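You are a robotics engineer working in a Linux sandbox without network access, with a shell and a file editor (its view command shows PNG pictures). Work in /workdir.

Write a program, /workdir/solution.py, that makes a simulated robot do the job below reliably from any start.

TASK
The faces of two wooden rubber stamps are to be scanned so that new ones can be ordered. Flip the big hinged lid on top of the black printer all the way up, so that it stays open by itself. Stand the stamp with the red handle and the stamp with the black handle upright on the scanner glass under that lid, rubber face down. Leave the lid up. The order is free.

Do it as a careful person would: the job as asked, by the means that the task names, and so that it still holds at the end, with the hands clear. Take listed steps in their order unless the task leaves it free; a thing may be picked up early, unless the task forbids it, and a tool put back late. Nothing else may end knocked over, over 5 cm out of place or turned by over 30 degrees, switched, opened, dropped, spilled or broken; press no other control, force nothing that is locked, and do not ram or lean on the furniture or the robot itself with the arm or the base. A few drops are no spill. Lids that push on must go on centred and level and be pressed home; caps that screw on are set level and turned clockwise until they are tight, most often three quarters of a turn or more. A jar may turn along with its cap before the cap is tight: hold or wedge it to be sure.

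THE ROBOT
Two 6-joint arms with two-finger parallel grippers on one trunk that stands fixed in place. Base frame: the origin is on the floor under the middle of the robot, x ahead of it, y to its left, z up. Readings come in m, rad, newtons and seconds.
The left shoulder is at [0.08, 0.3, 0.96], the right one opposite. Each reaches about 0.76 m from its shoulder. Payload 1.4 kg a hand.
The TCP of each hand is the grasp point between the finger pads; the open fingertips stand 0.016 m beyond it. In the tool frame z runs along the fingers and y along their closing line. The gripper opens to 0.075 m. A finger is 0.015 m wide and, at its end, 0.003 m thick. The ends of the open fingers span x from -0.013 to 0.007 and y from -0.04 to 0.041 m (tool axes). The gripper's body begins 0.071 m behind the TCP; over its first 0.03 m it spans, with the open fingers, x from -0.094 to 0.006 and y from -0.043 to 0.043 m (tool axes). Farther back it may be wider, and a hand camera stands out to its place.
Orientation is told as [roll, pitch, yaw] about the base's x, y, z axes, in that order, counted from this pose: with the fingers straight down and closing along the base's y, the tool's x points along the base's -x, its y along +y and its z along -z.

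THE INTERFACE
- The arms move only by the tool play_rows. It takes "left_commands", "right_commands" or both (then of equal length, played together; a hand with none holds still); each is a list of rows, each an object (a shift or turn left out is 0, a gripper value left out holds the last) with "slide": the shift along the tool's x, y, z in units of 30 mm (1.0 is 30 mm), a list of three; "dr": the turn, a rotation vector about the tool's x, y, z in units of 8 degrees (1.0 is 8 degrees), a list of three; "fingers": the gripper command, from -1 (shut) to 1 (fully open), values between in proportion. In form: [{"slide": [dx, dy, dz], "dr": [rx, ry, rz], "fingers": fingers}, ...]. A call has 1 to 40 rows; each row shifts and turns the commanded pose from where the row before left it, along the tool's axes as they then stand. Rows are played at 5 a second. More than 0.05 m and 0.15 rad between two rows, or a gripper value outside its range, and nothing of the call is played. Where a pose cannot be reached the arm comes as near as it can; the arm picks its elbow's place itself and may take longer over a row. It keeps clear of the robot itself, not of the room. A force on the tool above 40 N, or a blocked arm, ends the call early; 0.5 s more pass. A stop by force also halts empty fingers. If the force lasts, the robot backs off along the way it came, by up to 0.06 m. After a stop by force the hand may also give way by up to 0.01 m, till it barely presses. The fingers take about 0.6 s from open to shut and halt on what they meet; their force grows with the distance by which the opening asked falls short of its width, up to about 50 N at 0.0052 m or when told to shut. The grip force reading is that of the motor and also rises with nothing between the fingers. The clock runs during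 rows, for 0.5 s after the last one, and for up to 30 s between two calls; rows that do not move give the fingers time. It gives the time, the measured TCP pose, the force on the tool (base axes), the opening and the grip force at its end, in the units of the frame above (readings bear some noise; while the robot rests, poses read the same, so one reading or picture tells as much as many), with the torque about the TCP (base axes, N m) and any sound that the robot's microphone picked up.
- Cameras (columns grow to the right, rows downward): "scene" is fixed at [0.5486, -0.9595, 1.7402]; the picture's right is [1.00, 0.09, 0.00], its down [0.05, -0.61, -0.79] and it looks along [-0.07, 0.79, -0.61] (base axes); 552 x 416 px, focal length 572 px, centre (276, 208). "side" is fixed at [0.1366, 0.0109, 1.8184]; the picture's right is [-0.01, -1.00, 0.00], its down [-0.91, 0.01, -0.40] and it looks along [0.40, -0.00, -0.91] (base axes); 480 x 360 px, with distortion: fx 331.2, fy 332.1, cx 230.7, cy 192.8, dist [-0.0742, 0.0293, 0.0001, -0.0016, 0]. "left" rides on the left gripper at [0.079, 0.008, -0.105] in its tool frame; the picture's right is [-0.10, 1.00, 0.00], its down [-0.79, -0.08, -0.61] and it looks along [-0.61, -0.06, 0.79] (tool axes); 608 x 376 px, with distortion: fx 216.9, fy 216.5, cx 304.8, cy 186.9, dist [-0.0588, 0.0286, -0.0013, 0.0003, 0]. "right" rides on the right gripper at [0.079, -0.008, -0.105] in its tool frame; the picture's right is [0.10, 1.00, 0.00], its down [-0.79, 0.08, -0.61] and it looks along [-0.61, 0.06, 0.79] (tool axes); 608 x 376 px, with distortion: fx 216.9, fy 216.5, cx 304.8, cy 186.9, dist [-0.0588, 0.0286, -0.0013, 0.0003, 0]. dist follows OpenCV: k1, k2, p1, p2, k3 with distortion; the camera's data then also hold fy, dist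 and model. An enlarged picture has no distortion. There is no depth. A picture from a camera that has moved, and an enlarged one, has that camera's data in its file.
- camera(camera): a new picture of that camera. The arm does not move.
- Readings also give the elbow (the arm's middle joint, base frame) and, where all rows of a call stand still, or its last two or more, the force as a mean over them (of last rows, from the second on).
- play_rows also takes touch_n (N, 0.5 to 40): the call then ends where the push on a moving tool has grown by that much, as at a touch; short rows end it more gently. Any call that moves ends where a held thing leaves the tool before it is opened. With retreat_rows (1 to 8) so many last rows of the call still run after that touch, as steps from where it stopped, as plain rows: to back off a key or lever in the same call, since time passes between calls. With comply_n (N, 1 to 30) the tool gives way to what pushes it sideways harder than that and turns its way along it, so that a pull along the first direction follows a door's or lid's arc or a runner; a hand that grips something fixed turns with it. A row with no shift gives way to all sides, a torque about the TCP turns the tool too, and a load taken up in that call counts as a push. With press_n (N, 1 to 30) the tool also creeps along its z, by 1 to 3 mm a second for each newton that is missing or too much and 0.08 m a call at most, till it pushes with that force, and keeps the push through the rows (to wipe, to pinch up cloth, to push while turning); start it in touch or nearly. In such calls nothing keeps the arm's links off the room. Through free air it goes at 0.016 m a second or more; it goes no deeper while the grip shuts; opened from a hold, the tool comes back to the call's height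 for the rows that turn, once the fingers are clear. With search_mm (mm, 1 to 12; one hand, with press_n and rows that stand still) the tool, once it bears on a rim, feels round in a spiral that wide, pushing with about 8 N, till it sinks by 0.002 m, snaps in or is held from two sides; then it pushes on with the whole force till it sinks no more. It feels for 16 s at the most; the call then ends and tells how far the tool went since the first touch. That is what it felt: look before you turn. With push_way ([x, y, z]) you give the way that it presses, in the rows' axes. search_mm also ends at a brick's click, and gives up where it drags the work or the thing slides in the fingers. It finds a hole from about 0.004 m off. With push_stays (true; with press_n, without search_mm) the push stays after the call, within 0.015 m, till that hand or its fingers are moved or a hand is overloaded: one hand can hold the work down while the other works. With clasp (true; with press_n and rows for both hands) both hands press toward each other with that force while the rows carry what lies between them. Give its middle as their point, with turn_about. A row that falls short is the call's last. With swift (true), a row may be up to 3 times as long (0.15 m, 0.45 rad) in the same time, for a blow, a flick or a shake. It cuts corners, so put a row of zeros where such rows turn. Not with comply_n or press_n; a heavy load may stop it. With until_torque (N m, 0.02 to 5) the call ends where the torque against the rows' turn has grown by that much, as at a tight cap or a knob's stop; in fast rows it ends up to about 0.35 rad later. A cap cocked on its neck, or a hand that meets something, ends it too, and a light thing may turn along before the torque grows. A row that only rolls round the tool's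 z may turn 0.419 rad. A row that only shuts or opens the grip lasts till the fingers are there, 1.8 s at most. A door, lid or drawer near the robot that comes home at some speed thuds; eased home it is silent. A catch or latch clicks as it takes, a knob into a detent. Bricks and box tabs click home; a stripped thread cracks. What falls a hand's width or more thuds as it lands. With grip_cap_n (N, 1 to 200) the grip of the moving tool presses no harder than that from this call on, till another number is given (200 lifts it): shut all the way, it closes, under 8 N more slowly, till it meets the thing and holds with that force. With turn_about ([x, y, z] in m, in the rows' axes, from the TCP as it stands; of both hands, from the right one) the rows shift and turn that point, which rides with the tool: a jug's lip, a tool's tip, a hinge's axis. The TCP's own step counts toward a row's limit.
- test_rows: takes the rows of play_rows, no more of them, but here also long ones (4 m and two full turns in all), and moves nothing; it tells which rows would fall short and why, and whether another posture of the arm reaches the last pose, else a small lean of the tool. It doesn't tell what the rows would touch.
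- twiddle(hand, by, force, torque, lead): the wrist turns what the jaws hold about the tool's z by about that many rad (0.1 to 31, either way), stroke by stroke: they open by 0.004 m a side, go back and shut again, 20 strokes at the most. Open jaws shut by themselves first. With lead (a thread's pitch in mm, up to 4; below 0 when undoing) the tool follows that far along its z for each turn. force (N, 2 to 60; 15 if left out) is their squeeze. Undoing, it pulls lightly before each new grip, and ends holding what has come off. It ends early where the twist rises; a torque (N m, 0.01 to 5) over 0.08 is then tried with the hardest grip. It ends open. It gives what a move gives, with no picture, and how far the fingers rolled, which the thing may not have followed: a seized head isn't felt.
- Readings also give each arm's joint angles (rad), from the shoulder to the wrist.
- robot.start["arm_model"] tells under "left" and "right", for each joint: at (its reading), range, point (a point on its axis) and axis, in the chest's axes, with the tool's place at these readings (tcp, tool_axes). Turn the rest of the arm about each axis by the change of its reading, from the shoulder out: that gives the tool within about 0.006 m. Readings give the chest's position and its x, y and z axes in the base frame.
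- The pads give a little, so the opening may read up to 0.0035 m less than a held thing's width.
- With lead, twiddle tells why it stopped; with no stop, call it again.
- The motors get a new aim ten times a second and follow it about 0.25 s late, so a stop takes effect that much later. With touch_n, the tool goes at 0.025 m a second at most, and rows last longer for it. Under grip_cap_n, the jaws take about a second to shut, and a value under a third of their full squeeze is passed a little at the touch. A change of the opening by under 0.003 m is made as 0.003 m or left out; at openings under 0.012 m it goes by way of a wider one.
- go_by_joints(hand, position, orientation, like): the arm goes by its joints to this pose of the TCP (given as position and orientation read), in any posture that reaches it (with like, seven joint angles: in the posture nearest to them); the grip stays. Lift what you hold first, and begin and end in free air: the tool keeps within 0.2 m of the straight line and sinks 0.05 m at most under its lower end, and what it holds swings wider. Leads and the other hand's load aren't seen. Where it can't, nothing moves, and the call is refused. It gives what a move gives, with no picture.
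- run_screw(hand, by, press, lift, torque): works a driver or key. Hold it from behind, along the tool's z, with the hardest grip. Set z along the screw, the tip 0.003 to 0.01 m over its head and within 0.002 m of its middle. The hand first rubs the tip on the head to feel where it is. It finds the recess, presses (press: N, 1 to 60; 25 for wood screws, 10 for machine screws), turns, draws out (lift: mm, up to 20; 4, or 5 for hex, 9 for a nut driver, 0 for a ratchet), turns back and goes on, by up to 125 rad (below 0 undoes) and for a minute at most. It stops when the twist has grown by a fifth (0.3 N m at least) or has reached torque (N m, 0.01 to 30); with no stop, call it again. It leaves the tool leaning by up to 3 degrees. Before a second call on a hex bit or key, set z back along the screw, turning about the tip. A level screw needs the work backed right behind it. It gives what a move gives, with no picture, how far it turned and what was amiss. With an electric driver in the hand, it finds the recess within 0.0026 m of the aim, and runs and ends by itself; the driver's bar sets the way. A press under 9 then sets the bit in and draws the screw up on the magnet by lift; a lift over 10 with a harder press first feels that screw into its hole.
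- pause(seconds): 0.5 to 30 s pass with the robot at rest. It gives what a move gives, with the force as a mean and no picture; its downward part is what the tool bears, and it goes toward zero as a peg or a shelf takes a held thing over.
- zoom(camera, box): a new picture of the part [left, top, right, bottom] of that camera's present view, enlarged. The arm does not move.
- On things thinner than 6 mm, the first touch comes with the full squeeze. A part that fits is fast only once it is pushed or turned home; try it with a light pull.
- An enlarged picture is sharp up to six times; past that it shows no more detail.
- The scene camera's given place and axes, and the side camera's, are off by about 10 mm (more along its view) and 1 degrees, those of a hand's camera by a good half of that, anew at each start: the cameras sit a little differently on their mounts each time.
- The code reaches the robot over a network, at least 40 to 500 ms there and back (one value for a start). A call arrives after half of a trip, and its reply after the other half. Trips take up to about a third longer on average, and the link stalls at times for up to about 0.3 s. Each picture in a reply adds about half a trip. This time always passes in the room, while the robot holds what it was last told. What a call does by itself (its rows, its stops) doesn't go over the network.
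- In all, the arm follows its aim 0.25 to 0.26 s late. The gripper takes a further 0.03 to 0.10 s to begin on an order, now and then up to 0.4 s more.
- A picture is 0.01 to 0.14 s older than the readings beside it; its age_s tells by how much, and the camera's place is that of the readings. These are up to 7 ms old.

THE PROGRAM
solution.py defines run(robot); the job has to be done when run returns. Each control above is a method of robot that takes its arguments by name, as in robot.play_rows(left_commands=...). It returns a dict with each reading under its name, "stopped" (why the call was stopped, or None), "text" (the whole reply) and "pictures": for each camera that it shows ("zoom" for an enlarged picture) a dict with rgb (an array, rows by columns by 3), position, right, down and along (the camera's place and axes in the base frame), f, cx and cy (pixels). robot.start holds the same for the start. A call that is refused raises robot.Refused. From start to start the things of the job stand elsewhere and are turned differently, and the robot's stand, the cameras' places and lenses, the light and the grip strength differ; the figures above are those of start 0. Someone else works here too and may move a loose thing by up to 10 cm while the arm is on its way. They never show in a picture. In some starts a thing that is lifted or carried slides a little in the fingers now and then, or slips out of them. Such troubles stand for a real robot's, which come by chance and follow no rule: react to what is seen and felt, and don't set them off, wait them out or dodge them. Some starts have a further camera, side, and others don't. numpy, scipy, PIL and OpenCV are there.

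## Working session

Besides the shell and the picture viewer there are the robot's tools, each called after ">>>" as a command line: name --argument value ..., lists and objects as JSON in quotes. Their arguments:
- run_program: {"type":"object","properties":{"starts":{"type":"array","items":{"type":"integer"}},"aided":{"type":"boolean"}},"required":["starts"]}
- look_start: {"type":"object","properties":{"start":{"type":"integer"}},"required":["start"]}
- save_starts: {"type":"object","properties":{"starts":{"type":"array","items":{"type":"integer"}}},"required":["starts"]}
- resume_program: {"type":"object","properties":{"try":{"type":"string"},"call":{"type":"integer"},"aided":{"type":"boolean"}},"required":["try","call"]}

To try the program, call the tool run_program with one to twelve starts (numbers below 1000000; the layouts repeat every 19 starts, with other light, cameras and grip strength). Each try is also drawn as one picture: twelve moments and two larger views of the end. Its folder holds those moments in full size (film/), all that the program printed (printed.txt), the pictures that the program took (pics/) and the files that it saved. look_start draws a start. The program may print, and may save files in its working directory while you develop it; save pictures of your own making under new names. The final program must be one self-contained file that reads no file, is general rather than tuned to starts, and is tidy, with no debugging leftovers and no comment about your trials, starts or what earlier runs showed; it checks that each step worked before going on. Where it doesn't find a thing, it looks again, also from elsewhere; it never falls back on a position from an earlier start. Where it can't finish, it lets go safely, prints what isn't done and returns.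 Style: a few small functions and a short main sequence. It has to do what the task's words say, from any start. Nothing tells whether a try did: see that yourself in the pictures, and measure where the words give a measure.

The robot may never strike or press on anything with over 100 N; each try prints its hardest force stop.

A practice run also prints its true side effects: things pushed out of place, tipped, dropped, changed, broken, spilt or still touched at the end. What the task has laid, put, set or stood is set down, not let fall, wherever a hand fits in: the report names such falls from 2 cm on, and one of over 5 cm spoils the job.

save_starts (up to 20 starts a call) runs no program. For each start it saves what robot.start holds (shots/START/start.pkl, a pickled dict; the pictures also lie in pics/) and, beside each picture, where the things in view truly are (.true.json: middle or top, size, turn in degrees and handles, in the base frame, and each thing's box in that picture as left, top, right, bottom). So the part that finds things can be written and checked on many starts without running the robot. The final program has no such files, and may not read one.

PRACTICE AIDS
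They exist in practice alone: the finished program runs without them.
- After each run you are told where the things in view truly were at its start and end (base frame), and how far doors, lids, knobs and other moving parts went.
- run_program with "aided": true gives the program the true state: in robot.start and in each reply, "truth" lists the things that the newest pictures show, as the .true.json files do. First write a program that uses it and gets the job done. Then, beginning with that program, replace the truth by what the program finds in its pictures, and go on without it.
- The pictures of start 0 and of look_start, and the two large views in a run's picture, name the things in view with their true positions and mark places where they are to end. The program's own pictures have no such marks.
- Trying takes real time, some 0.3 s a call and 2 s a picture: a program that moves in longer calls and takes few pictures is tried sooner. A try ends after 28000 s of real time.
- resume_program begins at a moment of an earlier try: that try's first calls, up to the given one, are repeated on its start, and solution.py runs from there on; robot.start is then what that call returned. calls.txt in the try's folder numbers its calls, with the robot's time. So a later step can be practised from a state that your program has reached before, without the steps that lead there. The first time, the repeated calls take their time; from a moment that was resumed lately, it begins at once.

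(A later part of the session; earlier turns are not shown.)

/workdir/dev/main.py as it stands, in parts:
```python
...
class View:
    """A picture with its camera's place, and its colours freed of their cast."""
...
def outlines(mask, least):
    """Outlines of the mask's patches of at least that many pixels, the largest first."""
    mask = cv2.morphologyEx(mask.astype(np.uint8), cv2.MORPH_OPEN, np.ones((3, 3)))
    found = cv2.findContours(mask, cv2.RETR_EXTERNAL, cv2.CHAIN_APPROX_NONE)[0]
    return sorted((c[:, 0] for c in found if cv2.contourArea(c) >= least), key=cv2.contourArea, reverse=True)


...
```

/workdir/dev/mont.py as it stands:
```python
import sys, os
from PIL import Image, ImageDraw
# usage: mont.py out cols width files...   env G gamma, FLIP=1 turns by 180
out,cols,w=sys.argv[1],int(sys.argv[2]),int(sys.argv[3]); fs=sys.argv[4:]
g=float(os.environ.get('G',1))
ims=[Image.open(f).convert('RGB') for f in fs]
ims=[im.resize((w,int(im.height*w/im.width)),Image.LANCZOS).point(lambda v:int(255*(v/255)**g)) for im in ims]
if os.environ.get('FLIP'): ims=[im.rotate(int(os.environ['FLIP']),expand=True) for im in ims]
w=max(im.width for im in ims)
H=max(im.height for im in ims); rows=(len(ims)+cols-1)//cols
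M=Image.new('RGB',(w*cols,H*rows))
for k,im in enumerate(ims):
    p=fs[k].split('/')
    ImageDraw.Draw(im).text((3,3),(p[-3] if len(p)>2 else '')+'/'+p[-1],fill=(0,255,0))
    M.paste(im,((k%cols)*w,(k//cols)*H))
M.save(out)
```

>>> run_program --starts '[0,2]' --aided true

```text
start 0: the program ran to its end; ended at 288 s after 225 calls; force stops 0; side effects: paid stamp tipped; picture: runs/020_start0/film.png
truly, at the start (base frame, m): scanner lid middle [0.664, -0.07, 0.855], turned to -0.0 degrees (shut 0.0, open 88.0); paid stamp middle [0.396, 0.277, 0.754], turned -145.0 degrees; scanner glass top [0.663, -0.07, 0.842], turned -90.0 degrees; true copy stamp middle [0.481, 0.225, 0.754], turned -118.0 degrees; printer power key middle [0.561, -0.254, 0.864], slid to -0.0 (shut 0.0, open 0.002); printer copy key middle [0.587, -0.254, 0.864], slid to -0.0 (shut 0.0, open 0.002); printer test page key middle [0.613, -0.254, 0.864], slid to -0.0 (shut 0.0, open 0.002); handwritten note middle [0.545, -0.404, 0.75], its own corners [[0.452, -0.452, 0.75], [0.626, -0.471, 0.75], [0.638, -0.356, 0.75], [0.464, -0.338, 0.75]], 100% lying open; printer head cleaning key middle [0.639, -0.254, 0.864], slid to -0.0 (shut 0.0, open 0.002); printer output flap middle [0.535, -0.102, 0.787], turned to 0.0 degrees (shut 0.0, open 88.0); paper slip middle [0.424, -0.095, 0.72], its own corners [[0.415, -0.145, 0.72], [0.474, -0.08, 0.72], [0.434, -0.044, 0.72], [0.375, -0.109, 0.72]], 100% lying open; usb lead middle [0.544, -0.543, 0.768]; paper cassette middle [0.609, -0.102, 0.734], slid to 0.0 (shut 0.0, open 0.165); wad of copy paper middle [0.623, -0.102, 0.733], turned -90.0 degrees; printer plug middle [0.711, -0.421, 0.784], turned 12.0 degrees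; printer cord middle [0.73, -0.338, 0.763]
truly, at the end (base frame, m): scanner lid middle [0.786, -0.07, 0.987], turned to 88.0 degrees (shut 0.0, open 88.0); paid stamp middle [0.354, 0.334, 0.733], turned -143.0 degrees; scanner glass top [0.671, -0.071, 0.842], turned -90.0 degrees; true copy stamp middle [0.612, -0.057, 0.876], turned -136.0 degrees; printer power key middle [0.571, -0.256, 0.864], slid to -0.0 (shut 0.0, open 0.002); printer copy key middle [0.597, -0.255, 0.864], slid to -0.0 (shut 0.0, open 0.002); printer test page key middle [0.623, -0.255, 0.864], slid to -0.0 (shut 0.0, open 0.002); printer head cleaning key middle [0.649, -0.255, 0.864], slid to -0.0 (shut 0.0, open 0.002); handwritten note middle [0.545, -0.404, 0.75], its own corners [[0.452, -0.452, 0.75], [0.626, -0.47, 0.75], [0.638, -0.356, 0.75], [0.464, -0.338, 0.75]], 100% lying open; printer output flap middle [0.544, -0.104, 0.787], turned to 0.0 degrees (shut 0.0, open 88.0); usb lead middle [0.544, -0.543, 0.768]; paper slip middle [0.424, -0.095, 0.72], its own corners [[0.415, -0.145, 0.72], [0.474, -0.08, 0.72], [0.434, -0.044, 0.72], [0.375, -0.109, 0.72]], 100% lying open; power strip switch middle [0.667, -0.426, 0.783], turned to 12.0 degrees (shut -12.0, open 12.0); calculator zero key middle [0.461, -0.637, 0.781], slid to -0.0 (shut 0.0, open 0.002); calculator point key middle [0.48, -0.64, 0.781], slid to -0.0 (shut 0.0, open 0.002); printer plug middle [0.711, -0.418, 0.784], turned 10.0 degrees
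truly, parts that move: scanner lid turns from 0 (shut) to 88 (open) degrees: -0 at the start, -0 to 88 on the way, 88 at the end; printer power key slides from 0 (shut) to 2 (open) mm: -0 at the start, -0 to -0 on the way, -0 at the end; printer copy key slides from 0 (shut) to 2 (open) mm: -0 at the start, -0 to -0 on the way, -0 at the end; printer test page key slides from 0 (shut) to 2 (open) mm: -0 at the start, -0 to -0 on the way, -0 at the end; printer head cleaning key slides from 0 (shut) to 2 (open) mm: -0 at the start, -0 to -0 on the way, -0 at the end; printer output flap turns from 0 (shut) to 88 (open) degrees: 0 at the start, 0 to 0 on the way, 0 at the end; paper cassette slides from 0 (shut) to 165 (open) mm: 0 at the start, 0 to 0 on the way, 0 at the end; ink port flap turns from 0 (shut) to 100 (open) degrees: -0 at the start, -0 to -0 on the way, -0 at the end
Not done: not on the glass: the stamp with the red handle

start 2: the program ran to its end; ended at 182 s after 155 calls; force stops 0; side effects: none; picture: runs/020_start2/film.png
truly, at the start (base frame, m): scanner lid middle [0.714, -0.12, 0.855], turned to -0.0 degrees (shut 0.0, open 88.0); paid stamp middle [0.41, 0.15, 0.754], turned 158.0 degrees; scanner glass top [0.713, -0.12, 0.842], turned -90.0 degrees; true copy stamp middle [0.592, 0.072, 0.754], turned -146.0 degrees; printer power key middle [0.611, -0.304, 0.864], slid to -0.0 (shut 0.0, open 0.002); paper slip middle [0.474, -0.145, 0.72], its own corners [[0.465, -0.195, 0.72], [0.524, -0.13, 0.72], [0.484, -0.094, 0.72], [0.425, -0.159, 0.72]], 100% lying open; printer copy key middle [0.637, -0.304, 0.864], slid to -0.0 (shut 0.0, open 0.002); printer output flap middle [0.585, -0.152, 0.787],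 turned to 0.0 degrees (shut 0.0, open 88.0); printer test page key middle [0.663, -0.304, 0.864], slid to -0.0 (shut 0.0, open 0.002); handwritten note middle [0.595, -0.454, 0.75], its own corners [[0.502, -0.502, 0.75], [0.676, -0.521, 0.75], [0.688, -0.406, 0.75], [0.514, -0.388, 0.75]], 100% lying open; printer head cleaning key middle [0.689, -0.304, 0.864], slid to -0.0 (shut 0.0, open 0.002); paper cassette middle [0.659, -0.152, 0.734], slid to 0.0 (shut 0.0, open 0.165); wad of copy paper middle [0.673, -0.152, 0.733], turned -90.0 degrees; usb lead middle [0.594, -0.593, 0.768]; power strip switch middle [0.717, -0.481, 0.783], turned to 12.0 degrees (shut -12.0, open 12.0); printer middle [0.731, -0.152, 0.794], turned -90.0 degrees
truly, at the end (base frame, m): scanner lid middle [0.834, -0.119, 0.987], turned to 88.0 degrees (shut 0.0, open 88.0); paid stamp middle [0.653, -0.1, 0.876], turned 146.0 degrees; scanner glass top [0.719, -0.122, 0.842], turned -89.0 degrees; true copy stamp middle [0.693, -0.035, 0.876], turned -93.0 degrees; printer power key middle [0.62, -0.308, 0.864], slid to -0.0 (shut 0.0, open 0.002); printer copy key middle [0.646, -0.307, 0.864], slid to -0.0 (shut 0.0, open 0.002); printer test page key middle [0.672, -0.307, 0.864], slid to -0.0 (shut 0.0, open 0.002); printer output flap middle [0.592, -0.156, 0.787], turned to 0.0 degrees (shut 0.0, open 88.0); paper slip middle [0.474, -0.145, 0.72], its own corners [[0.465, -0.195, 0.72], [0.524, -0.13, 0.72], [0.484, -0.094, 0.72], [0.425, -0.159, 0.72]], 100% lying open; printer head cleaning key middle [0.698, -0.306, 0.864], slid to -0.0 (shut 0.0, open 0.002); handwritten note middle [0.595, -0.454, 0.75], its own corners [[0.502, -0.502, 0.75], [0.676, -0.52, 0.75], [0.688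, -0.406, 0.75], [0.514, -0.388, 0.75]], 100% lying open; usb lead middle [0.594, -0.593, 0.768]; paper cassette middle [0.666, -0.155, 0.734], slid to 0.0 (shut 0.0, open 0.165); power strip switch middle [0.717, -0.475, 0.783], turned to 12.0 degrees (shut -12.0, open 12.0); wad of copy paper middle [0.68, -0.154, 0.733], turned -89.0 degrees; calculator zero key middle [0.511, -0.687, 0.781], slid to -0.0 (shut 0.0, open 0.002)
truly, parts that move: scanner lid turns from 0 (shut) to 88 (open) degrees: -0 at the start, -0 to 88 on the way, 88 at the end; printer power key slides from 0 (shut) to 2 (open) mm: -0 at the start, -0 to -0 on the way, -0 at the end; printer copy key slides from 0 (shut) to 2 (open) mm: -0 at the start, -0 to -0 on the way, -0 at the end; printer output flap turns from 0 (shut) to 88 (open) degrees: 0 at the start, 0 to 0 on the way, 0 at the end; printer test page key slides from 0 (shut) to 2 (open) mm: -0 at the start, -0 to -0 on the way, -0 at the end; printer head cleaning key slides from 0 (shut) to 2 (open) mm: -0 at the start, -0 to -0 on the way, -0 at the end; paper cassette slides from 0 (shut) to 165 (open) mm: 0 at the start, 0 to 0 on the way, 0 at the end; power strip switch turns from -12 (shut) to 12 (open) degrees: 12 at the start, 12 to 12 on the way, 12 at the end
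```

```bash
cd /workdir; cut -c1-230 runs/020_start0/log.txt | grep -v "^touch_edge\|^prise" | sed 's/lid 88.0 piv \[[^]]*\]//; s/true \[0.481, 0.225, 0.754\] y-118 t0//' | head -130
```

```text
calibrate_:259 t3 [0.4206 0.3287 0.9988] e [ 0.5 -1.3 -1.2] [ 0.  1. -0.] F [3. 0. 2.] w 0.0751  lid -0.0 piv [0.789, -0.102] | paid [0.396, 0.277, 0.754] y-145 t0 | 
== calibrate_camera [ 2.1  5.  -5.9]
find_print:302 t6 [0.4178 0.2215 1.0498] e [-2.2  1.4 -0.2] [-0. -0.  0.] F [-5.  0. -3.] w 0.0751  lid -0.0 piv [0.789, -0.102] | paid [0.396, 0.277, 0.754] y-145 t0 | 
find_print:309 t9 [0.5766 0.0148 0.9721] e [2.3 0.8 8. ] [-1. -1. -0.] F [-8.  6. -3.] w 0.0751  lid -0.0 piv [0.789, -0.102] | paid [0.396, 0.277, 0.754] y-145 t0 | 
   fit find_printer [0.5782 0.03   0.8687] up [0.   0.06 1.  ] yaw 0 misfit 0.05
== printer_frame (array([ 0.5472, -0.0737,  0.864 ]), np.float64(-0.2))
run:579 t13 [0.3634 0.3012 0.9995] e [ 3.4  1.2 -0.4] [ 0. -0.  0.] F [5. 0. 2.] w 0.0751  lid -0.0 piv [0.789, -0.102] | paid [0.396, 0.277, 0.754] y-145 t0 | 
open_lid:448 t16 [ 0.4218 -0.1997  0.9678] e [ 1.8  0.3 -2.2] [ 0.  1. -0.] F [4. 1. 1.] w 0.0599  lid -0.0 piv [0.789, -0.102] | paid [0.396, 0.277, 0.754] y-145 t0 | 
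touch_top:384 t18 [ 0.0347 -0.068   0.0463] e [-0.2 -2.3  1.3] [ 0.  0. -0.] F [-2. -1.  3.] w 0.0599  lid -0.0 piv [0.789, -0.102] | paid [0.396, 0.277, 0.754] y-145 t0 | 
touch_top:385 t22 [ 0.0433 -0.0657  0.0025] e [ 5.3  0.2 37. ] [ 0. -5. -2.] F [-4. -0.  7.] w 0.0596  lid -0.0 piv [0.789, -0.102] | paid [0.396, 0.277, 0.754] y-145 t0 | 
touch_top:387 t24 [ 0.0315 -0.0691  0.0227] e [-3.  -2.6 -9.6] [-1.  1. -0.] F [-1. -1. -3.] w 0.0599  lid -0.0 piv [0.789, -0.102] | paid [0.396, 0.277, 0.754] y-145 t0 | 
== touch_top 0.002453036173269973
== touch_edge -0.00784292571856138
== prise_lid True
swing_lid:430 t57 [ 0.0181 -0.0689  0.0524] e [-31.1  -1.7 -10.1] [-7.  6. -1.] F [-20.  -2.   4.] w 0.0603  lid 17.2 piv [0.798, -0.102] | paid [0.396, 0.277, 0.754] y-145 t0 | 
swing_lid:434 t59 [ 0.0285 -0.0683  0.0794] e [-32.5   0.9 -50.2] [-9. 12. -1.] F [-19.   2.   3.] w 0.0607  lid 23.1 piv [0.798, -0.102] | paid [0.396, 0.277, 0.754] y-145 t0 | 
swing_lid:434 t61 [ 0.0704 -0.0667  0.1222] e [ -6.3  -0.1 -47.2] [-4.  8. -1.] F [ 0.  4. -2.] w 0.0605  lid 37.5 piv [0.798, -0.102] | paid [0.396, 0.277, 0.754] y-145 t0 | 
swing_lid:434 t62 [ 0.1038 -0.0667  0.1619] e [ -1.2   2.7 -40.3] [-2.  7. -1.] F [-2.  2. -2.] w 0.0601  lid 51.1 piv [0.798, -0.102] | paid [0.396, 0.277, 0.754] y-145 t0 | 
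swing_lid:434 t64 [ 0.1465 -0.0671  0.1935] e [ -3.    5.5 -10.7] [-0.  2.  1.] F [-7. -1.  1.] w 0.0599  lid 66.0 piv [0.798, -0.102] | paid [0.396, 0.277, 0.754] y-145 t0 | 
swing_lid:434 t66 [ 0.1822 -0.0678  0.2079] e [-6.2  6.7 16. ] [-0. -2.  1.] F [-10.  -1.   2.] w 0.0598  lid 76.7 piv [0.798, -0.102] | paid [0.396, 0.277, 0.754] y-145 t0 | 
swing_lid:440 t74 [ 0.2219 -0.0667  0.2152] e [-8.  -1.  36.5] [ 1. -6. -0.] F [-9. -1.  2.] w 0.0598  lid 87.8 piv [0.798, -0.102] | paid [0.396, 0.277, 0.754] y-145 t0 | 
swing_lid:440 t75 [ 0.2218 -0.0663  0.2173] e [-23.3  -0.7  38.3] [ 1. -7. -0.] F [-2. -1. -0.] w 0.0599 stopped in row 3 (right hand): the force on the tool changed by as much as was asked; the   | pai
== swing_lid True
open_lid:457 t77 [ 0.166  -0.0679  0.2095] e [ 4.5 -1.4 -7.4] [-0.  1.  0.] F [ 9.  1. -3.] w 0.0599   | paid [0.396, 0.277, 0.754] y-145 t0 | 
open_lid:458 t80 [-0.0597 -0.0672  0.1182] e [ 0.9 -1.4 -4.2] [-0.  1.  0.] F [ 1.  0. -1.] w 0.0599   | paid [0.396, 0.277, 0.754] y-145 t0 | 
open_lid:462 t83 [ 0.3827 -0.3209  1.003 ] e [ 2.7 -0.9  3.1] [-1.  0.  0.] F [6. 2. 3.] w 0.0599   | paid [0.396, 0.277, 0.754] y-145 t0 | 
glass_look:592 t87 [ 0.5559 -0.0002  1.0551] e [3.  1.5 8.9] [-1. -1.  0.] F [-4.  3. -2.] w 0.0   | paid [0.396, 0.277, 0.754] y-145 t0 | 
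== plan_spots ([array([ 0.6172, -0.0635,  0.842 ]), array([0.6502, 0.005 , 0.842 ])], 52)
survey_des:369 t90 [0.3647 0.2608 0.9874] e [ 4.7  0.8 -2.5] [ 1. -0.  0.] F [ 5. -2.  1.] w 0.0   | paid [0.396, 0.277, 0.754] y-145 t0 | 
   fit measure_stamp [0.4064 0.2615 0.7367] up [0.   0.06 1.  ] yaw 36 misfit 0.23
   fit measure_stamp [0.4908 0.2115 0.7404] up [-0.01  0.05  1.  ] yaw 63 misfit 0.2
   fit measure_stamp [0.4351 0.5339 0.6651] up [0.63 0.5  0.6 ] yaw 167 misfit 1.88
== survey_desk {'red': array([0.4064, 0.2615, 0.7315]), 'black': array([0.4908, 0.2115, 0.7315])}
close_in:498 t94 [0.391  0.2642 0.8849] e [4.4 0.5 3.4] [ 0. -1. -0.] F [-1. -0.  3.] w 0.0499   | paid [0.396, 0.277, 0.754] y-145 t0 | 
   fit measure_stamp [0.405  0.2684 0.7356] up [-0.01  0.06  1.  ] yaw 36 misfit 0.23
== stamp_near ('red', 'knob-pads in tool', array([ 33.3,   8. , 101.8]))
close_in:504 t97 [0.3869 0.2741 0.8709] e [ 2.2  1.6 -2.6] [0. 1. 0.] F [ 4. -0. -0.] w 0.0499   | paid [0.396, 0.277, 0.754] y-145 t0 | 
close_in:505 t99 [0.389  0.2741 0.81  ] e [4.4 1.6 1.4] [ 0. -0.  0.] F [-1. -1.  4.] w 0.0499   | paid [0.396, 0.277, 0.754] y-145 t0 | 
   fit measure_stamp [0.4027 0.2732 0.7392] up [-0.02  0.04  1.  ] yaw 34 misfit 0.1
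== stamp_near ('red', 'knob-pads in tool', array([14.1,  2.2, 27.2]))
close_in:514 t102 [0.3974 0.2757 0.7782] e [-0.3  2.2 -1.5] [0. 0. 0.] F [-2. -1.  3.] w 0.0499   | paid [0.396, 0.277, 0.754] y-145 t0 | 
   fit measure_stamp [0.4024 0.2749 0.7386] up [-0.02  0.05  1.  ] yaw 34 misfit 0.12
== stamp_near ('red', 'knob-pads in tool', array([-5.3,  1.8,  1.3]))
close_in:514 t104 [0.4028 0.2766 0.7802] e [ 0.9  1.7 -1.8] [ 0. -0.  0.] F [-1. -1. -1.] w 0.0499   | paid [0.396, 0.277, 0.754] y-145 t0 | 
   fit measure_stamp [0.402  0.2754 0.7387] up [-0.01  0.05  1.  ] yaw 34 misfit 0.12
== stamp_near ('red', 'knob-pads in tool', array([-0.3,  0.8, -2. ]))
== close_in True
carry:543 t108 [0.4032 0.2765 0.7802] e [ 1.3  1.6 -1.8] [0. 0. 0.] F [ 0. -0.  0.] w 0.0225   | paid [0.396, 0.277, 0.754] y-144 t0 | 
carry:546 t109 [0.4012 0.2784 0.8034] e [-2.1  1.9 -6.7] [0. 1. 1.] F [-0. -1. -3.] w 0.0225   | paid [0.393, 0.278, 0.777] y-144 t1 | 
   fit measure_stamp [0.3655 0.2792 0.776 ] up [0.16 0.14 0.98] yaw 22 misfit 0.5
== stamp_near None
== carry False
place_stam:563 t112 [0.402  0.2785 0.8044] e [-1.3  2.  -5.7] [0. 1. 0.] F [-0.  1. -4.] w 0.0506   | paid [0.395, 0.279, 0.754] y-144 t0 | 
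place_stam:564 t113 [0.3819 0.2817 0.8435] e [ 4.9  1.6 -1. ] [ 0. -0.  0.] F [ 2. -1. -3.] w 0.0506   | paid [0.395, 0.279, 0.754] y-144 t0 | 
place_stam:568 t116 [0.3529 0.284  0.9938] e [ 0.9  0.6 -6.2] [0. 0. 0.] F [-1. -1. -3.] w 0.0506   | paid [0.395, 0.279, 0.754] y-144 t0 | 
survey_des:369 t117 [0.3604 0.2619 0.9875] e [ 0.4  1.9 -2.4] [-0. -0.  1.] F [-6. -1. -4.] w 0.0155   | paid [0.395, 0.279, 0.754] y-144 t0 | 
   fit measure_stamp [0.4051 0.2632 0.7368] up [0.   0.05 1.  ] yaw 36 misfit 0.21
   fit measure_stamp [0.4905 0.2106 0.7405] up [-0.02  0.06  1.  ] yaw 63 misfit 0.19
   fit measure_stamp [0.4567 0.5011 0.672 ] up [0.61 0.54 0.58] yaw 106 misfit 1.86
== survey_desk {'red': array([0.4051, 0.2632, 0.7315]), 'black': array([0.4905, 0.2106, 0.7315])}
close_in:498 t121 [0.3893 0.2657 0.885 ] e [4.1 0.4 3.5] [ 0. -1. -1.] F [-2. -0.  3.] w 0.0497   | paid [0.395, 0.279, 0.754] y-144 t0 | 
   fit measure_stamp [0.4038 0.2714 0.7361] up [-0.    0.07  1.  ] yaw 36 misfit 0.21
== stamp_near ('red', 'knob-pads in tool', array([ 32.7,  10.3, 101.7]))
close_in:504 t124 [0.3866 0.2773 0.872 ] e [ 2.8  1.2 -2. ] [0. 0. 0.] F [ 2. -2.  3.] w 0.0497   | paid [0.395, 0.279, 0.754] y-144 t0 | 
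close_in:505 t126 [0.3868 0.2782 0.8098] e [3.2 2.1 0.8] [ 0. -0.  0.] F [-1. -0.  5.] w 0.0497   | paid [0.395, 0.279, 0.754] y-144 t0 | 
   fit measure_stamp [0.4017 0.2756 0.7392] up [-0.02  0.05  1.  ] yaw 35 misfit 0.1
== stamp_near ('red', 'knob-pads in tool', array([13. ,  0.5, 28.2]))
close_in:514 t129 [0.398  0.2773 0.7798] e [ 0.1  1.9 -0.6] [0. 0. 0.] F [-2. -0.  4.] w 0.0497   | paid [0.395, 0.279, 0.754] y-144 t0 | 
   fit measure_stamp [0.401  0.2774 0.7387] up [-0.01  0.05  1.  ] yaw 35 misfit 0.12
== stamp_near ('red', 'knob-pads in tool', array([-2.8,  2.4,  0.6]))
close_in:514 t131 [0.4008 0.2798 0.7805] e [ 0.6  2.3 -0.7] [ 0. -0.  0.] F [-2. -0.  4.] w 0.0497   | paid [0.395, 0.279, 0.754] y-144 t0 | 
   fit measure_stamp [0.4012 0.2778 0.7384] up [-0.02  0.05  1.  ] yaw 35 misfit 0.12
== stamp_near ('red', 'knob-pads in tool', array([-0.5,  0.1, -0.7]))
== close_in True
carry:543 t134 [0.4018 0.2795 0.7812] e [1.6 2.  0. ] [ 0. -0.  0.] F [-1.  0.  2.] w 0.0227   | paid [0.395, 0.28, 0.754] y-144 t1 | 
carry:546 t136 [0.3997 0.2818 0.8054] e [-2.2  2.2 -5.7] [0. 1. 0.] F [-0. -1. -4.] w 0.0227   | paid [0.392, 0.281, 0.778] y-144 t1 | 
   fit measure_stamp [0.3606 0.2824 0.7787] up [0.19 0.08 0.98] yaw 22 misfit 0.53
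== stamp_near None
== carry False
place_stam:563 t139 [0.4    0.2819 0.8058] e [-1.9  2.4 -5.3] [0. 1. 0.] F [-0. -0. -3.] w 0.0497   | paid [0.392, 0.282, 0.756] y-144 t2 | 
place_stam:564 t140 [0.3798 0.285  0.8459] e [4.9 1.8 0.1] [ 0. -0.  0.] F [ 5. -1. -2.] w 0.0497   | paid [0.393, 0.283, 0.754] y-144 t0 | 
place_stam:568 t143 [0.3515 0.2867 0.9938] e [ 1.6  0.3 -6.1] [0. 1. 0.] F [ 3.  1. -0.] w 0.0497   | paid [0.393, 0.283, 0.754] y-144 t0 | 
survey_des:369 t145 [0.3607 0.2613 0.9882] e [ 0.7  1.3 -1.7] [ 0. -0.  0.] F [-5.  1. -4.] w 0.0025   | paid [0.393, 0.283, 0.754] y-144 t0 | 
   fit measure_stamp [0.4034 0.2669 0.7365] up [0.01 0.05 1.  ] yaw 36 misfit 0.22
   fit measure_stamp [0.4903 0.2113 0.7413] up [-0.02  0.04  1.  ] yaw 64 misfit 0.22
   fit measure_stamp [0.4577 0.5086 0.6629] up [0.61 0.53 0.59] yaw 5 misfit 1.81
== survey_desk {'red': array([0.4034, 0.2669, 0.7315]), 'black': array([0.4903, 0.2113, 0.7315])}
close_in:498 t149 [0.3879 0.2691 0.8852] e [4.4 0.3 3.7] [ 0. -1. -1.] F [1. 0. 1.] w 0.0504   | paid [0.393, 0.283, 0.754] y-144 t0 | 
   fit measure_stamp [0.4014 0.2745 0.7362] up [0.01 0.07 1.  ] yaw 35 misfit 0.23
== stamp_near ('red', 'knob-pads in tool', array([ 33. ,   9.9, 101.7]))
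close_in:504 t152 [0.3851 0.2802 0.8723] e [ 3.1  1.  -1.7] [0. 0. 0.] F [ 4. -1.  1.] w 0.0504   | paid [0.393, 0.283, 0.754] y-144 t0 | 
close_in:505 t153 [0.3868 0.2816 0.811 ] e [4.9 2.4 1.9] [ 0. -0.  0.] F [ 0. -0.  5.] w 0.0504   | paid [0.393, 0.283, 0.754] y-144 t0 | 
   fit measure_stamp [0.3998 0.2795 0.7393] up [-0.01  0.04  1.  ] yaw 35 misfit 0.12
== stamp_near ('red', 'knob-pads in tool', array([15.1,  0.8, 27.4]))
close_in:514 t156 [0.3943 0.2814 0.7786] e [-0.   2.4 -0.8] [0. 0. 0.] F [-2. -0.  4.] w 0.0504   | paid [0.393, 0.283, 0.754] y-144 t0 | 
   fit measure_stamp [0.3995 0.281  0.7384] up [-0.01  0.05  1.  ] yaw 35 misfit 0.11
== stamp_near ('red', 'knob-pads in tool', array([-5. ,  2. ,  1.8]))
close_in:514 t158 [0.4009 0.2827 0.7814] e [2.  2.1 0.3] [ 0. -0.  1.] F [-3. -0.  1.] w 0.0504   | paid [0.393, 0.283, 0.754] y-144 t0 | 
   fit measure_stamp [0.3995 0.2813 0.7387] up [-0.02  0.05  1.  ] yaw 35 misfit 0.12
== stamp_near ('red', 'knob-pads in tool', array([ 1.1,  0.5, -1.8]))
== close_in True
carry:543 t162 [0.4009 0.2824 0.7806] e [ 2.   1.8 -0.5] [0. 0. 0.] F [-0.  1. -0.] w 0.0225   | paid [0.393, 0.283, 0.754] y-144 t0 | 
carry:546 t164 [0.3989 0.2832 0.8044] e [-2.1  0.8 -6.1] [0. 1. 0.] F [ 1. -1. -6.] w 0.0238   | paid [0.39, 0.283, 0.778] y-144 t1 | 
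   fit measure_stamp [0.3569 0.2838 0.7791] up [0.2  0.09 0.98] yaw 21 misfit 0.58
== stamp_near None
== carry False
place_stam:563 t166 [0.399  0.2833 0.8044] e [-2.   1.  -6.1] [0. 1. 0.] F [ 0. -1. -4.] w 0.0506   | paid [0.354, 0.333, 0.734] y-143 t89 | 
place_stam:564 t168 [0.3786 0.2856 0.8439] e [ 4.6  1.  -0.6] [ 0. -0.  0.] F [ 4. -1. -3.] w 0.0506   | paid [0.354, 0.334, 0.733] y-143 t91 | 
place_stam:568 t170 [0.3519 0.2872 0.9949] e [ 3.2  0.3 -5. ] [0. 0. 0.] F [ 3. -2. -2.] w 0.0506   | paid [0.354, 0.334, 0.733] y-143 t91 | 
survey_des:369 t172 [0.3611 0.2623 0.9891] e [ 1.1  2.3 -0.8] [ 0. -0.  0.] F [-6.  0. -4.] w 0.0157   | paid [0.354, 0.334, 0.733] y-143 t91 | 
   fit measure_stamp [0.3793 0.2999 0.7292] up [-0.19  0.16  0.97] yaw 39 misfit 2.26
   fit measure_stamp [0.4906 0.21   0.7404] up [-0.02  0.05  1.  ] yaw 63 misfit 0.24
   fit measure_stamp [0.4534 0.5019 0.6739] up [0.6  0.54 0.59] yaw 6 misfit 1.8
survey_des:369 t176 [0.4813 0.2499 0.9901] e [ 1.3 -0.1  0.1] [ 0. -0.  0.] F [-0. -0. -1.] w 0.0   | paid [0.354, 0.334, 0.733] y-143 t91 | 
   fit measure_stamp [0.5165 0.4738 0.8688] up [-0.38 -0.4   0.84] yaw 53 misfit 1.24
   fit measure_stamp [0.4924 0.2112 0.7397] up [0.04 0.04 1.  ] yaw 63 misfit 0.14
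survey_des:369 t180 [0.3352 0.1491 0.9967] e [ 5.2 -0.9 -3.3] [-0.  0. -0.] F [ 5. -1.  3.] w 0.0   | paid [0.354, 0.334, 0.733] y-143 t91 | 
   fit measure_stamp [0.4806 0.2045 0.7303] up [0.02 0.05 1.  ] yaw 64 misfit 0.14
   fit measure_stamp [0.3458 0.3    0.7832] up [-0.12  0.03  0.99] yaw -52 misfit 0.11
survey_des:369 t184 [0.4208 0.3601 1.0002] e [0.8 0.1 0.2] [ 0. -0. -0.] F [-7. -1. -3.] w 0.0   | paid [0.354, 0.334, 0.733] y-143 t91 | 
   fit measure_stamp [0.4974 0.2207 0.7455] up [0.01 0.03 1.  ] yaw 63 misfit 0.12
   fit measure_stamp [0.4411 0.2909 0.5386] up [ 0.01 -0.01  1.  ] yaw 39 misfit 0.38
survey_des:369 t191 [ 0.4332 -0.006   1.0253] e [4.  1.6 2.4] [-0. -1.  1.] F [-7.  5. -4.] w 0.0   | paid [0.354, 0.334, 0.733] y-143 t91 | 
== survey_desk {'black': array([0.4974, 0.2207, 0.7315])}
close_in:498 t194 [0.4806 0.2244 0.8809] e [ 2.8  0.1 -0.6] [ 0.  0. -0.] F [ 4. -0.  1.] w 0.0499   | paid [0.354, 0.334, 0.733] y-143 t91 | 
   fit measure_stamp [0.4895 0.2165 0.737 ] up [0.01 0.04 1.  ] yaw 63 misfit 0.13
== stamp_near ('black', 'knob-pads in tool', array([33.3, -4.4, 95.7]))
close_in:504 t197 [0.4728 0.2237 0.8693] e [ 2.6  1.7 -5.6] [0. 1. 0.] F [ 4. -0.  0.] w 0.0499   | paid [0.354, 0.334, 0.733] y-143 t91 | 
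close_in:505 t199 [0.4752 0.2238 0.8131] e [5.  1.7 3.1] [ 0. -1.  0.] F [-0.  0.  3.] w 0.0499   | paid [0.354, 0.334, 0.733] y-143 t91 | 
   fit measure_stamp [0.4865 0.2197 0.7396] up [0.01 0.04 1.  ] yaw 61 misfit 0.11
```

View /workdir/runs/020_start0/film.png

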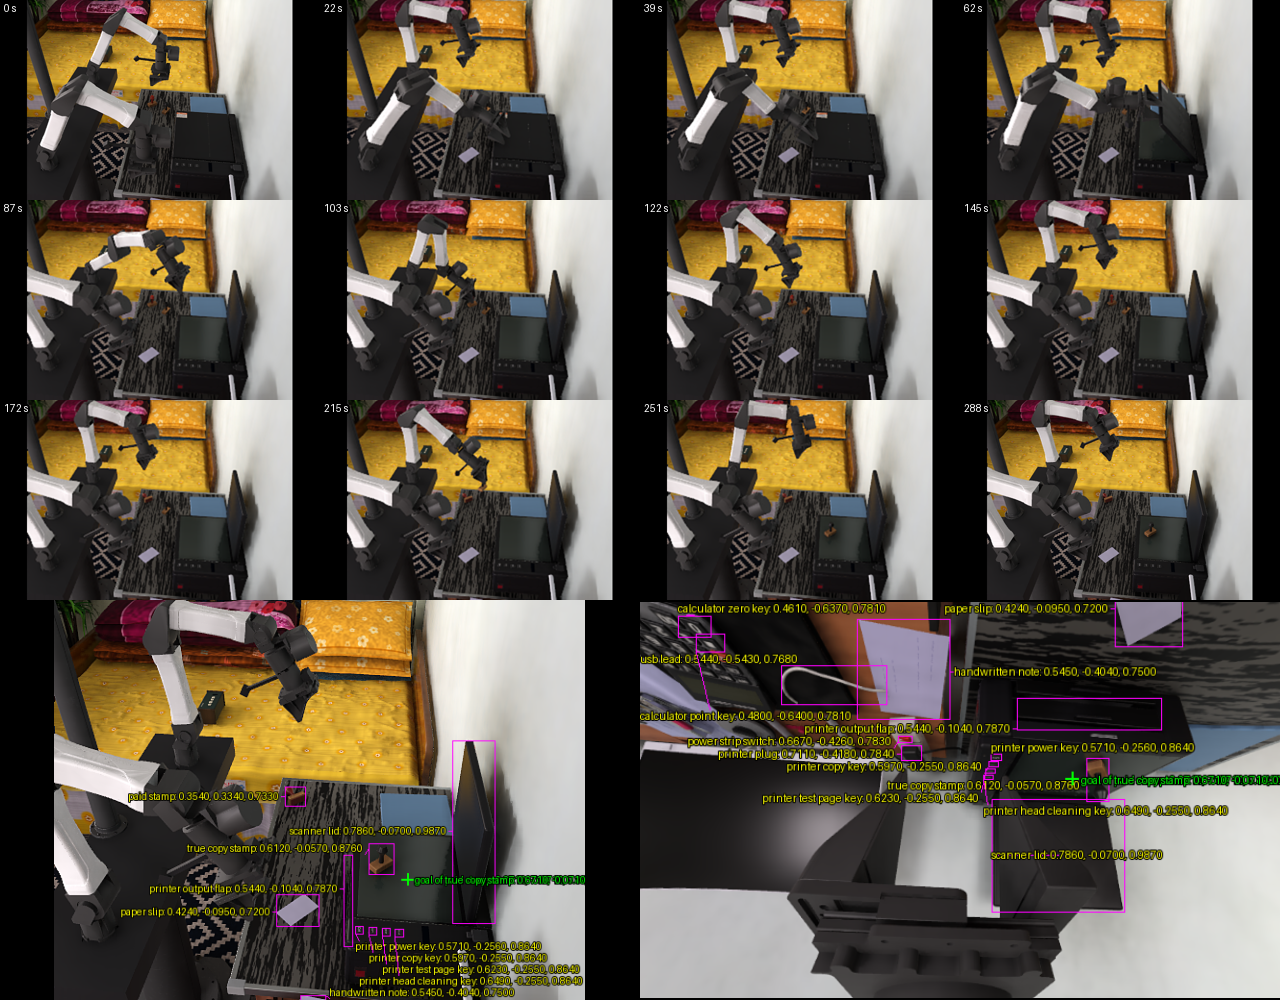

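```bash
cd /workdir; ls runs/020_start0/pics | grep png | tr '\n' ' ' | cut -c1-900; echo; grep -n "fit\|==" runs/020_start2/log.txt | cut -c1-150 | head -50
```

```text
000_left.png 000_right.png 000_scene.png 000_side.png 002_left.png 005_left.png 007_left.png 008_zoom.png 059_left.png 061_left.png 062_zoom.png 063_zoom.png 065_zoom.png 067_left.png 068_zoom.png 072_left.png 073_zoom.png 075_left.png 076_zoom.png 079_left.png 080_zoom.png 084_left.png 085_zoom.png 091_left.png 092_zoom.png 093_zoom.png 094_zoom.png 096_left.png 098_zoom.png 101_left.png 102_zoom.png 105_left.png 106_zoom.png 108_left.png 109_zoom.png 113_left.png 114_zoom.png 120_left.png 121_zoom.png 122_zoom.png 123_zoom.png 125_left.png 126_zoom.png 130_left.png 131_zoom.png 133_left.png 134_zoom.png 136_left.png 137_zoom.png 141_left.png 142_zoom.png 148_left.png 149_zoom.png 150_zoom.png 151_zoom.png 153_left.png 154_zoom.png 155_zoom.png 157_left.png 158_zoom.png 159_zoom.png 162_left.png 163_zoom.png 164_zoom.png 165_zoom.png 166_zoom.png 167_zoom.png 169_left.png 172_left.png 1

2:== calibrate_camera [ 2.5  5.2 -1.2]
5:   fit find_printer [ 0.6305 -0.0137  0.8728] up [-0.05 -0.03  1.  ] yaw -2 misfit 0.05
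6:== printer_frame (array([ 0.5916, -0.1251,  0.864 ]), np.float64(-2.0))
12:== touch_top -0.0032343642261937196
25:== touch_edge 0.0028827645473825337
37:== prise_lid True
46:== swing_lid True
51:== plan_spots ([array([ 0.6533, -0.1076,  0.842 ]), array([ 0.689 , -0.0405,  0.842 ])], 68)
53:   fit measure_stamp [0.4174 0.1594 0.7353] up [0.01 0.02 1.  ] yaw -26 misfit 0.18
54:   fit measure_stamp [0.5942 0.0739 0.7347] up [-0.05 -0.01  1.  ] yaw 32 misfit 0.19
55:== survey_desk {'red': array([0.4174, 0.1594, 0.7315]), 'black': array([0.5942, 0.0739, 0.7315])}
57:   fit measure_stamp [0.4211 0.1507 0.7374] up [-0.01 -0.02  1.  ] yaw -25 misfit 0.13
58:== stamp_near ('red', 'knob-pads in tool', array([ 22.8, -10.2, 105. ]))
61:   fit measure_stamp [0.4169 0.1502 0.74  ] up [-0.03 -0.04  1.  ] yaw 157 misfit 0.19
62:== stamp_near ('red', 'knob-pads in tool', array([17.8, -5.8, 23.6]))
64:   fit measure_stamp [0.4166 0.1501 0.7417] up [-0.1  -0.04  0.99] yaw -16 misfit 0.16
65:== stamp_near ('red', 'knob-pads in tool', array([-1.5, -1.6, -3.2]))
66:== close_in True
69:   fit measure_stamp [0.4152 0.1531 0.7656] up [-0.    0.01  1.  ] yaw -18 misfit 0.33
70:== stamp_near ('red', 'knob-pads in tool', array([-1.1,  2.6, -4. ]))
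74:   fit measure_stamp [ 0.6606 -0.1047  0.8982] up [-0.11  0.07  0.99] yaw -33 misfit 0.31
75:== stamp_near ('red', 'knob-pads in tool', array([-1.9,  0.1, -2.4]))
82:== carry True
85:   fit measure_stamp [ 0.6604 -0.1007  0.8695] up [-0.05 -0.03  1.  ] yaw 145 misfit 0.18
86:== stamp_near ('red', 'knob-pads in tool', array([12.1,  0.4, 29.4]))
89:   fit measure_stamp [0.5946 0.0735 0.7347] up [-0.05 -0.03  1.  ] yaw 32 misfit 0.19
90:== survey_desk {'black': array([0.5946, 0.0735, 0.7315])}
92:   fit measure_stamp [0.6025 0.0702 0.74  ] up [-0.04 -0.04  1.  ] yaw 32 misfit 0.22
93:== stamp_near ('black', 'knob-pads in tool', array([ 21.3,  -6.2, 103.6]))
96:   fit measure_stamp [0.6028 0.064  0.7365] up [-0.11  0.03  0.99] yaw 33 misfit 0.25
97:== stamp_near ('black', 'knob-pads in tool', array([28.3, -9. , 36.3]))
99:   fit measure_stamp [0.5989 0.0572 0.7373] up [-0.09  0.02  1.  ] yaw 32 misfit 0.26
100:== stamp_near ('black', 'knob-pads in tool', array([-3. , -4.2,  8. ]))
102:   fit measure_stamp [0.5992 0.066  0.7378] up [-0.05 -0.07  1.  ] yaw 44 misfit 0.22
103:== stamp_near ('black', 'knob-pads in tool', array([-1.1,  1.9, -5. ]))
105:   fit measure_stamp [0.5998 0.055  0.7382] up [-0.12  0.08  0.99] yaw 30 misfit 0.39
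106:== stamp_near ('black', 'knob-pads in tool', array([-4.6, -1.4,  0.8]))
108:   fit measure_stamp [0.594  0.0667 0.7394] up [-0.06  0.03  1.  ] yaw 19 misfit 0.25
109:== stamp_near ('black', 'knob-pads in tool', array([-1.6, -2. , -9.9]))
111:   fit measure_stamp [0.5932 0.0737 0.7396] up [-0.05 -0.02  1.  ] yaw -161 misfit 0.16
112:== stamp_near ('black', 'knob-pads in tool', array([ -5.6,   2.8, -11.3]))
114:   fit measure_stamp [0.593  0.0748 0.7398] up [-0.05 -0.02  1.  ] yaw 18 misfit 0.16
115:== stamp_near ('black', 'knob-pads in tool', array([-9.5,  3.1, -0.8]))
117:== close_in False
122:   fit measure_stamp [0.594  0.0736 0.7348] up [-0.05 -0.03  1.  ] yaw 32 misfit 0.22
123:== survey_desk {'black': array([0.594 , 0.0736, 0.7315])}
125:   fit measure_stamp [0.6022 0.0699 0.7398] up [-0.05 -0.05  1.  ] yaw 32 misfit 0.22
126:== stamp_near ('black', 'knob-pads in tool', array([ 18.1,  -6.9, 102. ]))
129:   fit measure_stamp [0.6026 0.064  0.7367] up [-0.11  0.03  0.99] yaw 33 misfit 0.22
130:== stamp_near ('black', 'knob-pads in tool', array([27.1, -7.8, 35. ]))
```

```bash
cd /workdir; d=runs/020_start0/pics; FLIP=180 python dev/mont.py /tmp/m.png 3 500 $d/079_left.png $d/080_zoom.png $d/059_left.png $d/084_left.png $d/085_zoom.png $d/002_left.png; sed -n 91,116p runs/020_start2/log.txt | grep close_in | cut -c1-220 | sed 's/paid[^|]*|//'
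```

```text
close_in:498 t120 [0.5805 0.0839 0.8858] e [4.3 2.6 4.3] [-0. -1.  1.] F [-14.   5.  -2.] w 0.0495  lid 88.0 piv [0.846, -0.151] |  true [0.592, 0.072, 0.754] y-146 t0
close_in:504 t124 [0.6021 0.0897 0.88  ] e [4.  1.2 2. ] [ 1. -1.  1.] F [8. 0. 1.] w 0.0495  lid 88.0 piv [0.846, -0.151] |  true [0.592, 0.072, 0.754] y-146 t0
close_in:505 t125 [0.6043 0.0896 0.8191] e [6.2 1.1 6.1] [ 1. -1.  0.] F [-1.  0.  2.] w 0.0495  lid 88.0 piv [0.846, -0.151] |  true [0.592, 0.072, 0.754] y-146 t0
close_in:514 t127 [0.5981 0.0669 0.7804] e [5.9 2.5 8.3] [-0. -1. -0.] F [0. 1. 1.] w 0.0495  lid 88.0 piv [0.846, -0.151] |  true [0.592, 0.072, 0.754] y-146 t0
close_in:514 t129 [0.5957 0.0584 0.7777] e [6.5 3.  6.8] [-0. -1. -0.] F [-1.  2.  2.] w 0.0495  lid 88.0 piv [0.846, -0.151] |  true [0.592, 0.072, 0.754] y-146 t0
close_in:514 t130 [0.5958 0.0609 0.7769] e [5.2 1.  4.1] [-0. -1. -0.] F [-1. -0.  0.] w 0.0495  lid 88.0 piv [0.846, -0.151] |  true [0.592, 0.072, 0.754] y-146 t0
close_in:514 t131 [0.5946 0.0596 0.7771] e [4.9 2.4 1.4] [-0. -1. -0.] F [ 5.  0. -1.] w 0.0495  lid 88.0 piv [0.846, -0.151] |  true [0.592, 0.072, 0.754] y-146 t0
close_in:514 t132 [0.5893 0.0643 0.7731] e [ 2.6 -1.1 -6.9] [ 0. -0. -0.] F [ 0. -1. -1.] w 0.0495  lid 88.0 piv [0.846, -0.151] |  true [0.592, 0.072, 0.754] y-146 t0
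close_in:514 t134 [0.5876 0.0763 0.7737] e [ -1.    2.3 -14.7] [1. 1. 0.] F [ 0. -1. -1.] w 0.0495  lid 88.0 piv [0.846, -0.151] |  true [0.592, 0.072, 0.754] y-146 t0
close_in:514 t135 [0.5913 0.0753 0.7819] e [ -0.8   3.7 -14.6] [1. 1. 0.] F [-1. -0. -2.] w 0.0495  lid 88.0 piv [0.846, -0.151] |  true [0.592, 0.072, 0.754] y-146 t0
```

View /tmp/m.png

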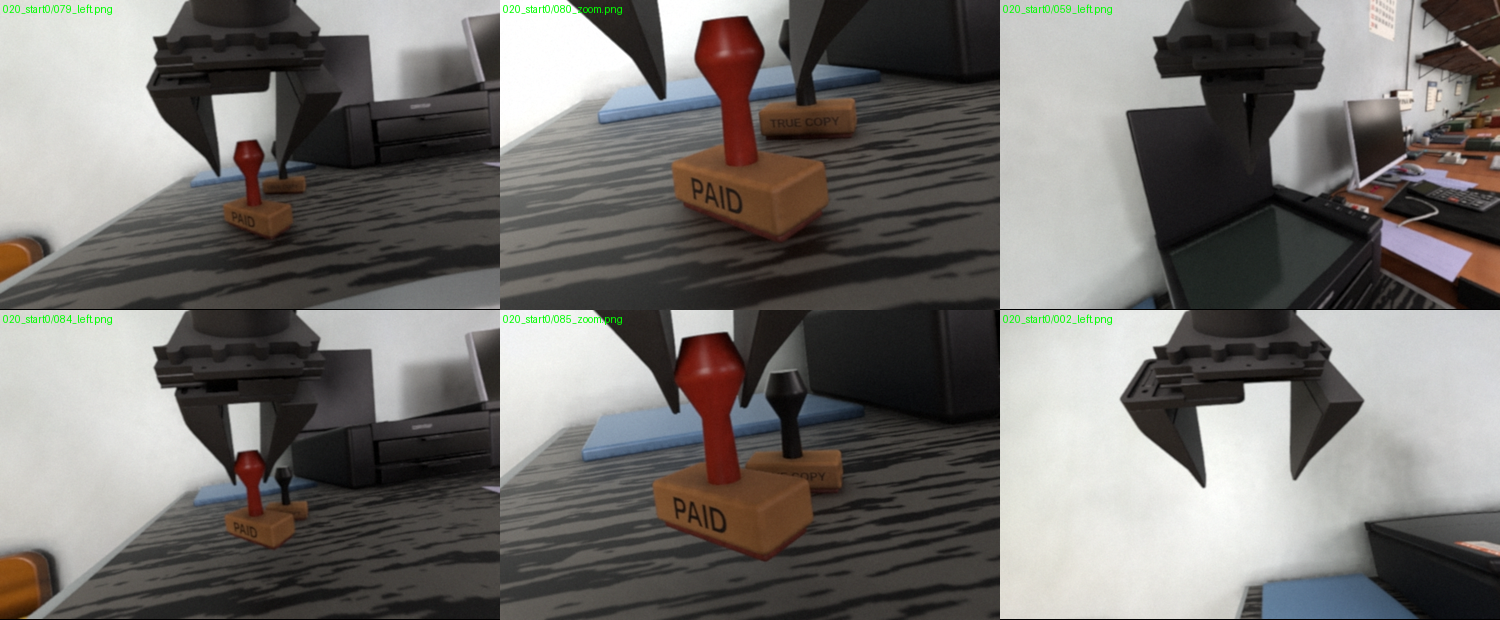

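```bash
cd /workdir; cat > dev/off.py <<'E'
import json, glob, pickle, sys, os
exec(open('dev/main.py').read())
np.set_printoptions(precision=4, suppress=True, linewidth=220)
def load(f):
    j=json.load(open(f.replace('.png','.json')))
    j=j.get('camera',j) if isinstance(j.get('camera'),dict) else j
    p={k:(np.array(v) if isinstance(v,list) else v) for k,v in j.items()}
    p['rgb']=cv2.imread(f)[...,::-1].copy(); return p
def overlay(p,shift=np.zeros(3)):
    v=View(p,shift); im=(255*(p['rgb']/255)**0.7).astype(np.uint8)
    for m,c in ((v.wood,(0,255,0)),(v.red,(255,0,255))):
        cv2.drawContours(im,[o[:,None] for o in outlines(m,30)],-1,c,1)
    return im
def sheet(ims,cols,w=400,out='/tmp/m.png'):
    ims=[cv2.resize(np.ascontiguousarray(i[::-1,::-1]),(w,w*376//608),interpolation=cv2.INTER_AREA) for i in ims]
    while len(ims)%cols: ims.append(ims[0]*0)
    cv2.imwrite(out,np.vstack([np.hstack(ims[i:i+cols]) for i in range(0,len(ims),cols)])[...,::-1])
E
cat runs/020_start2/pics/*zoom.json | head -c 500; python - <<'E'
exec(open('dev/off.py').read())
fs=sorted(glob.glob('runs/020_start2/pics/*zoom.png')); print([os.path.basename(f)[:3] for f in fs])
sheet([overlay(load(f)) for f in fs[3:15]],4,450)
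E
```

```text
{"position": [0.479, 0.0825, 0.9935], "right": [0.5494, 0.8337, 0.0549], "down": [0.1879, -0.1873, 0.9642], "along": [0.8141, -0.5193, -0.2596], "f": 883.4, "cx": 336.7, "cy": 524.2, "age_s": 0.038}{"position": [0.255, 0.2861, 1.0582], "right": [0.2502, 0.9674, 0.0388], "down": [0.5066, -0.165, 0.8463], "along": [0.8251, -0.1921, -0.5313], "f": 1112.6, "cx": 637.4, "cy": 769.7, "age_s": 0.053}{"position": [0.255, 0.2861, 1.0582], "right": [0.2502, 0.9674, 0.0388], "down": [0.5066, -0.165, 0.8463['008', '063', '064', '065', '069', '073', '077', '081', '088', '099', '104', '107', '112', '115', '118', '121', '125', '128', '131', '139', '143', '147', '150', '154', '158', '164', '176']
```

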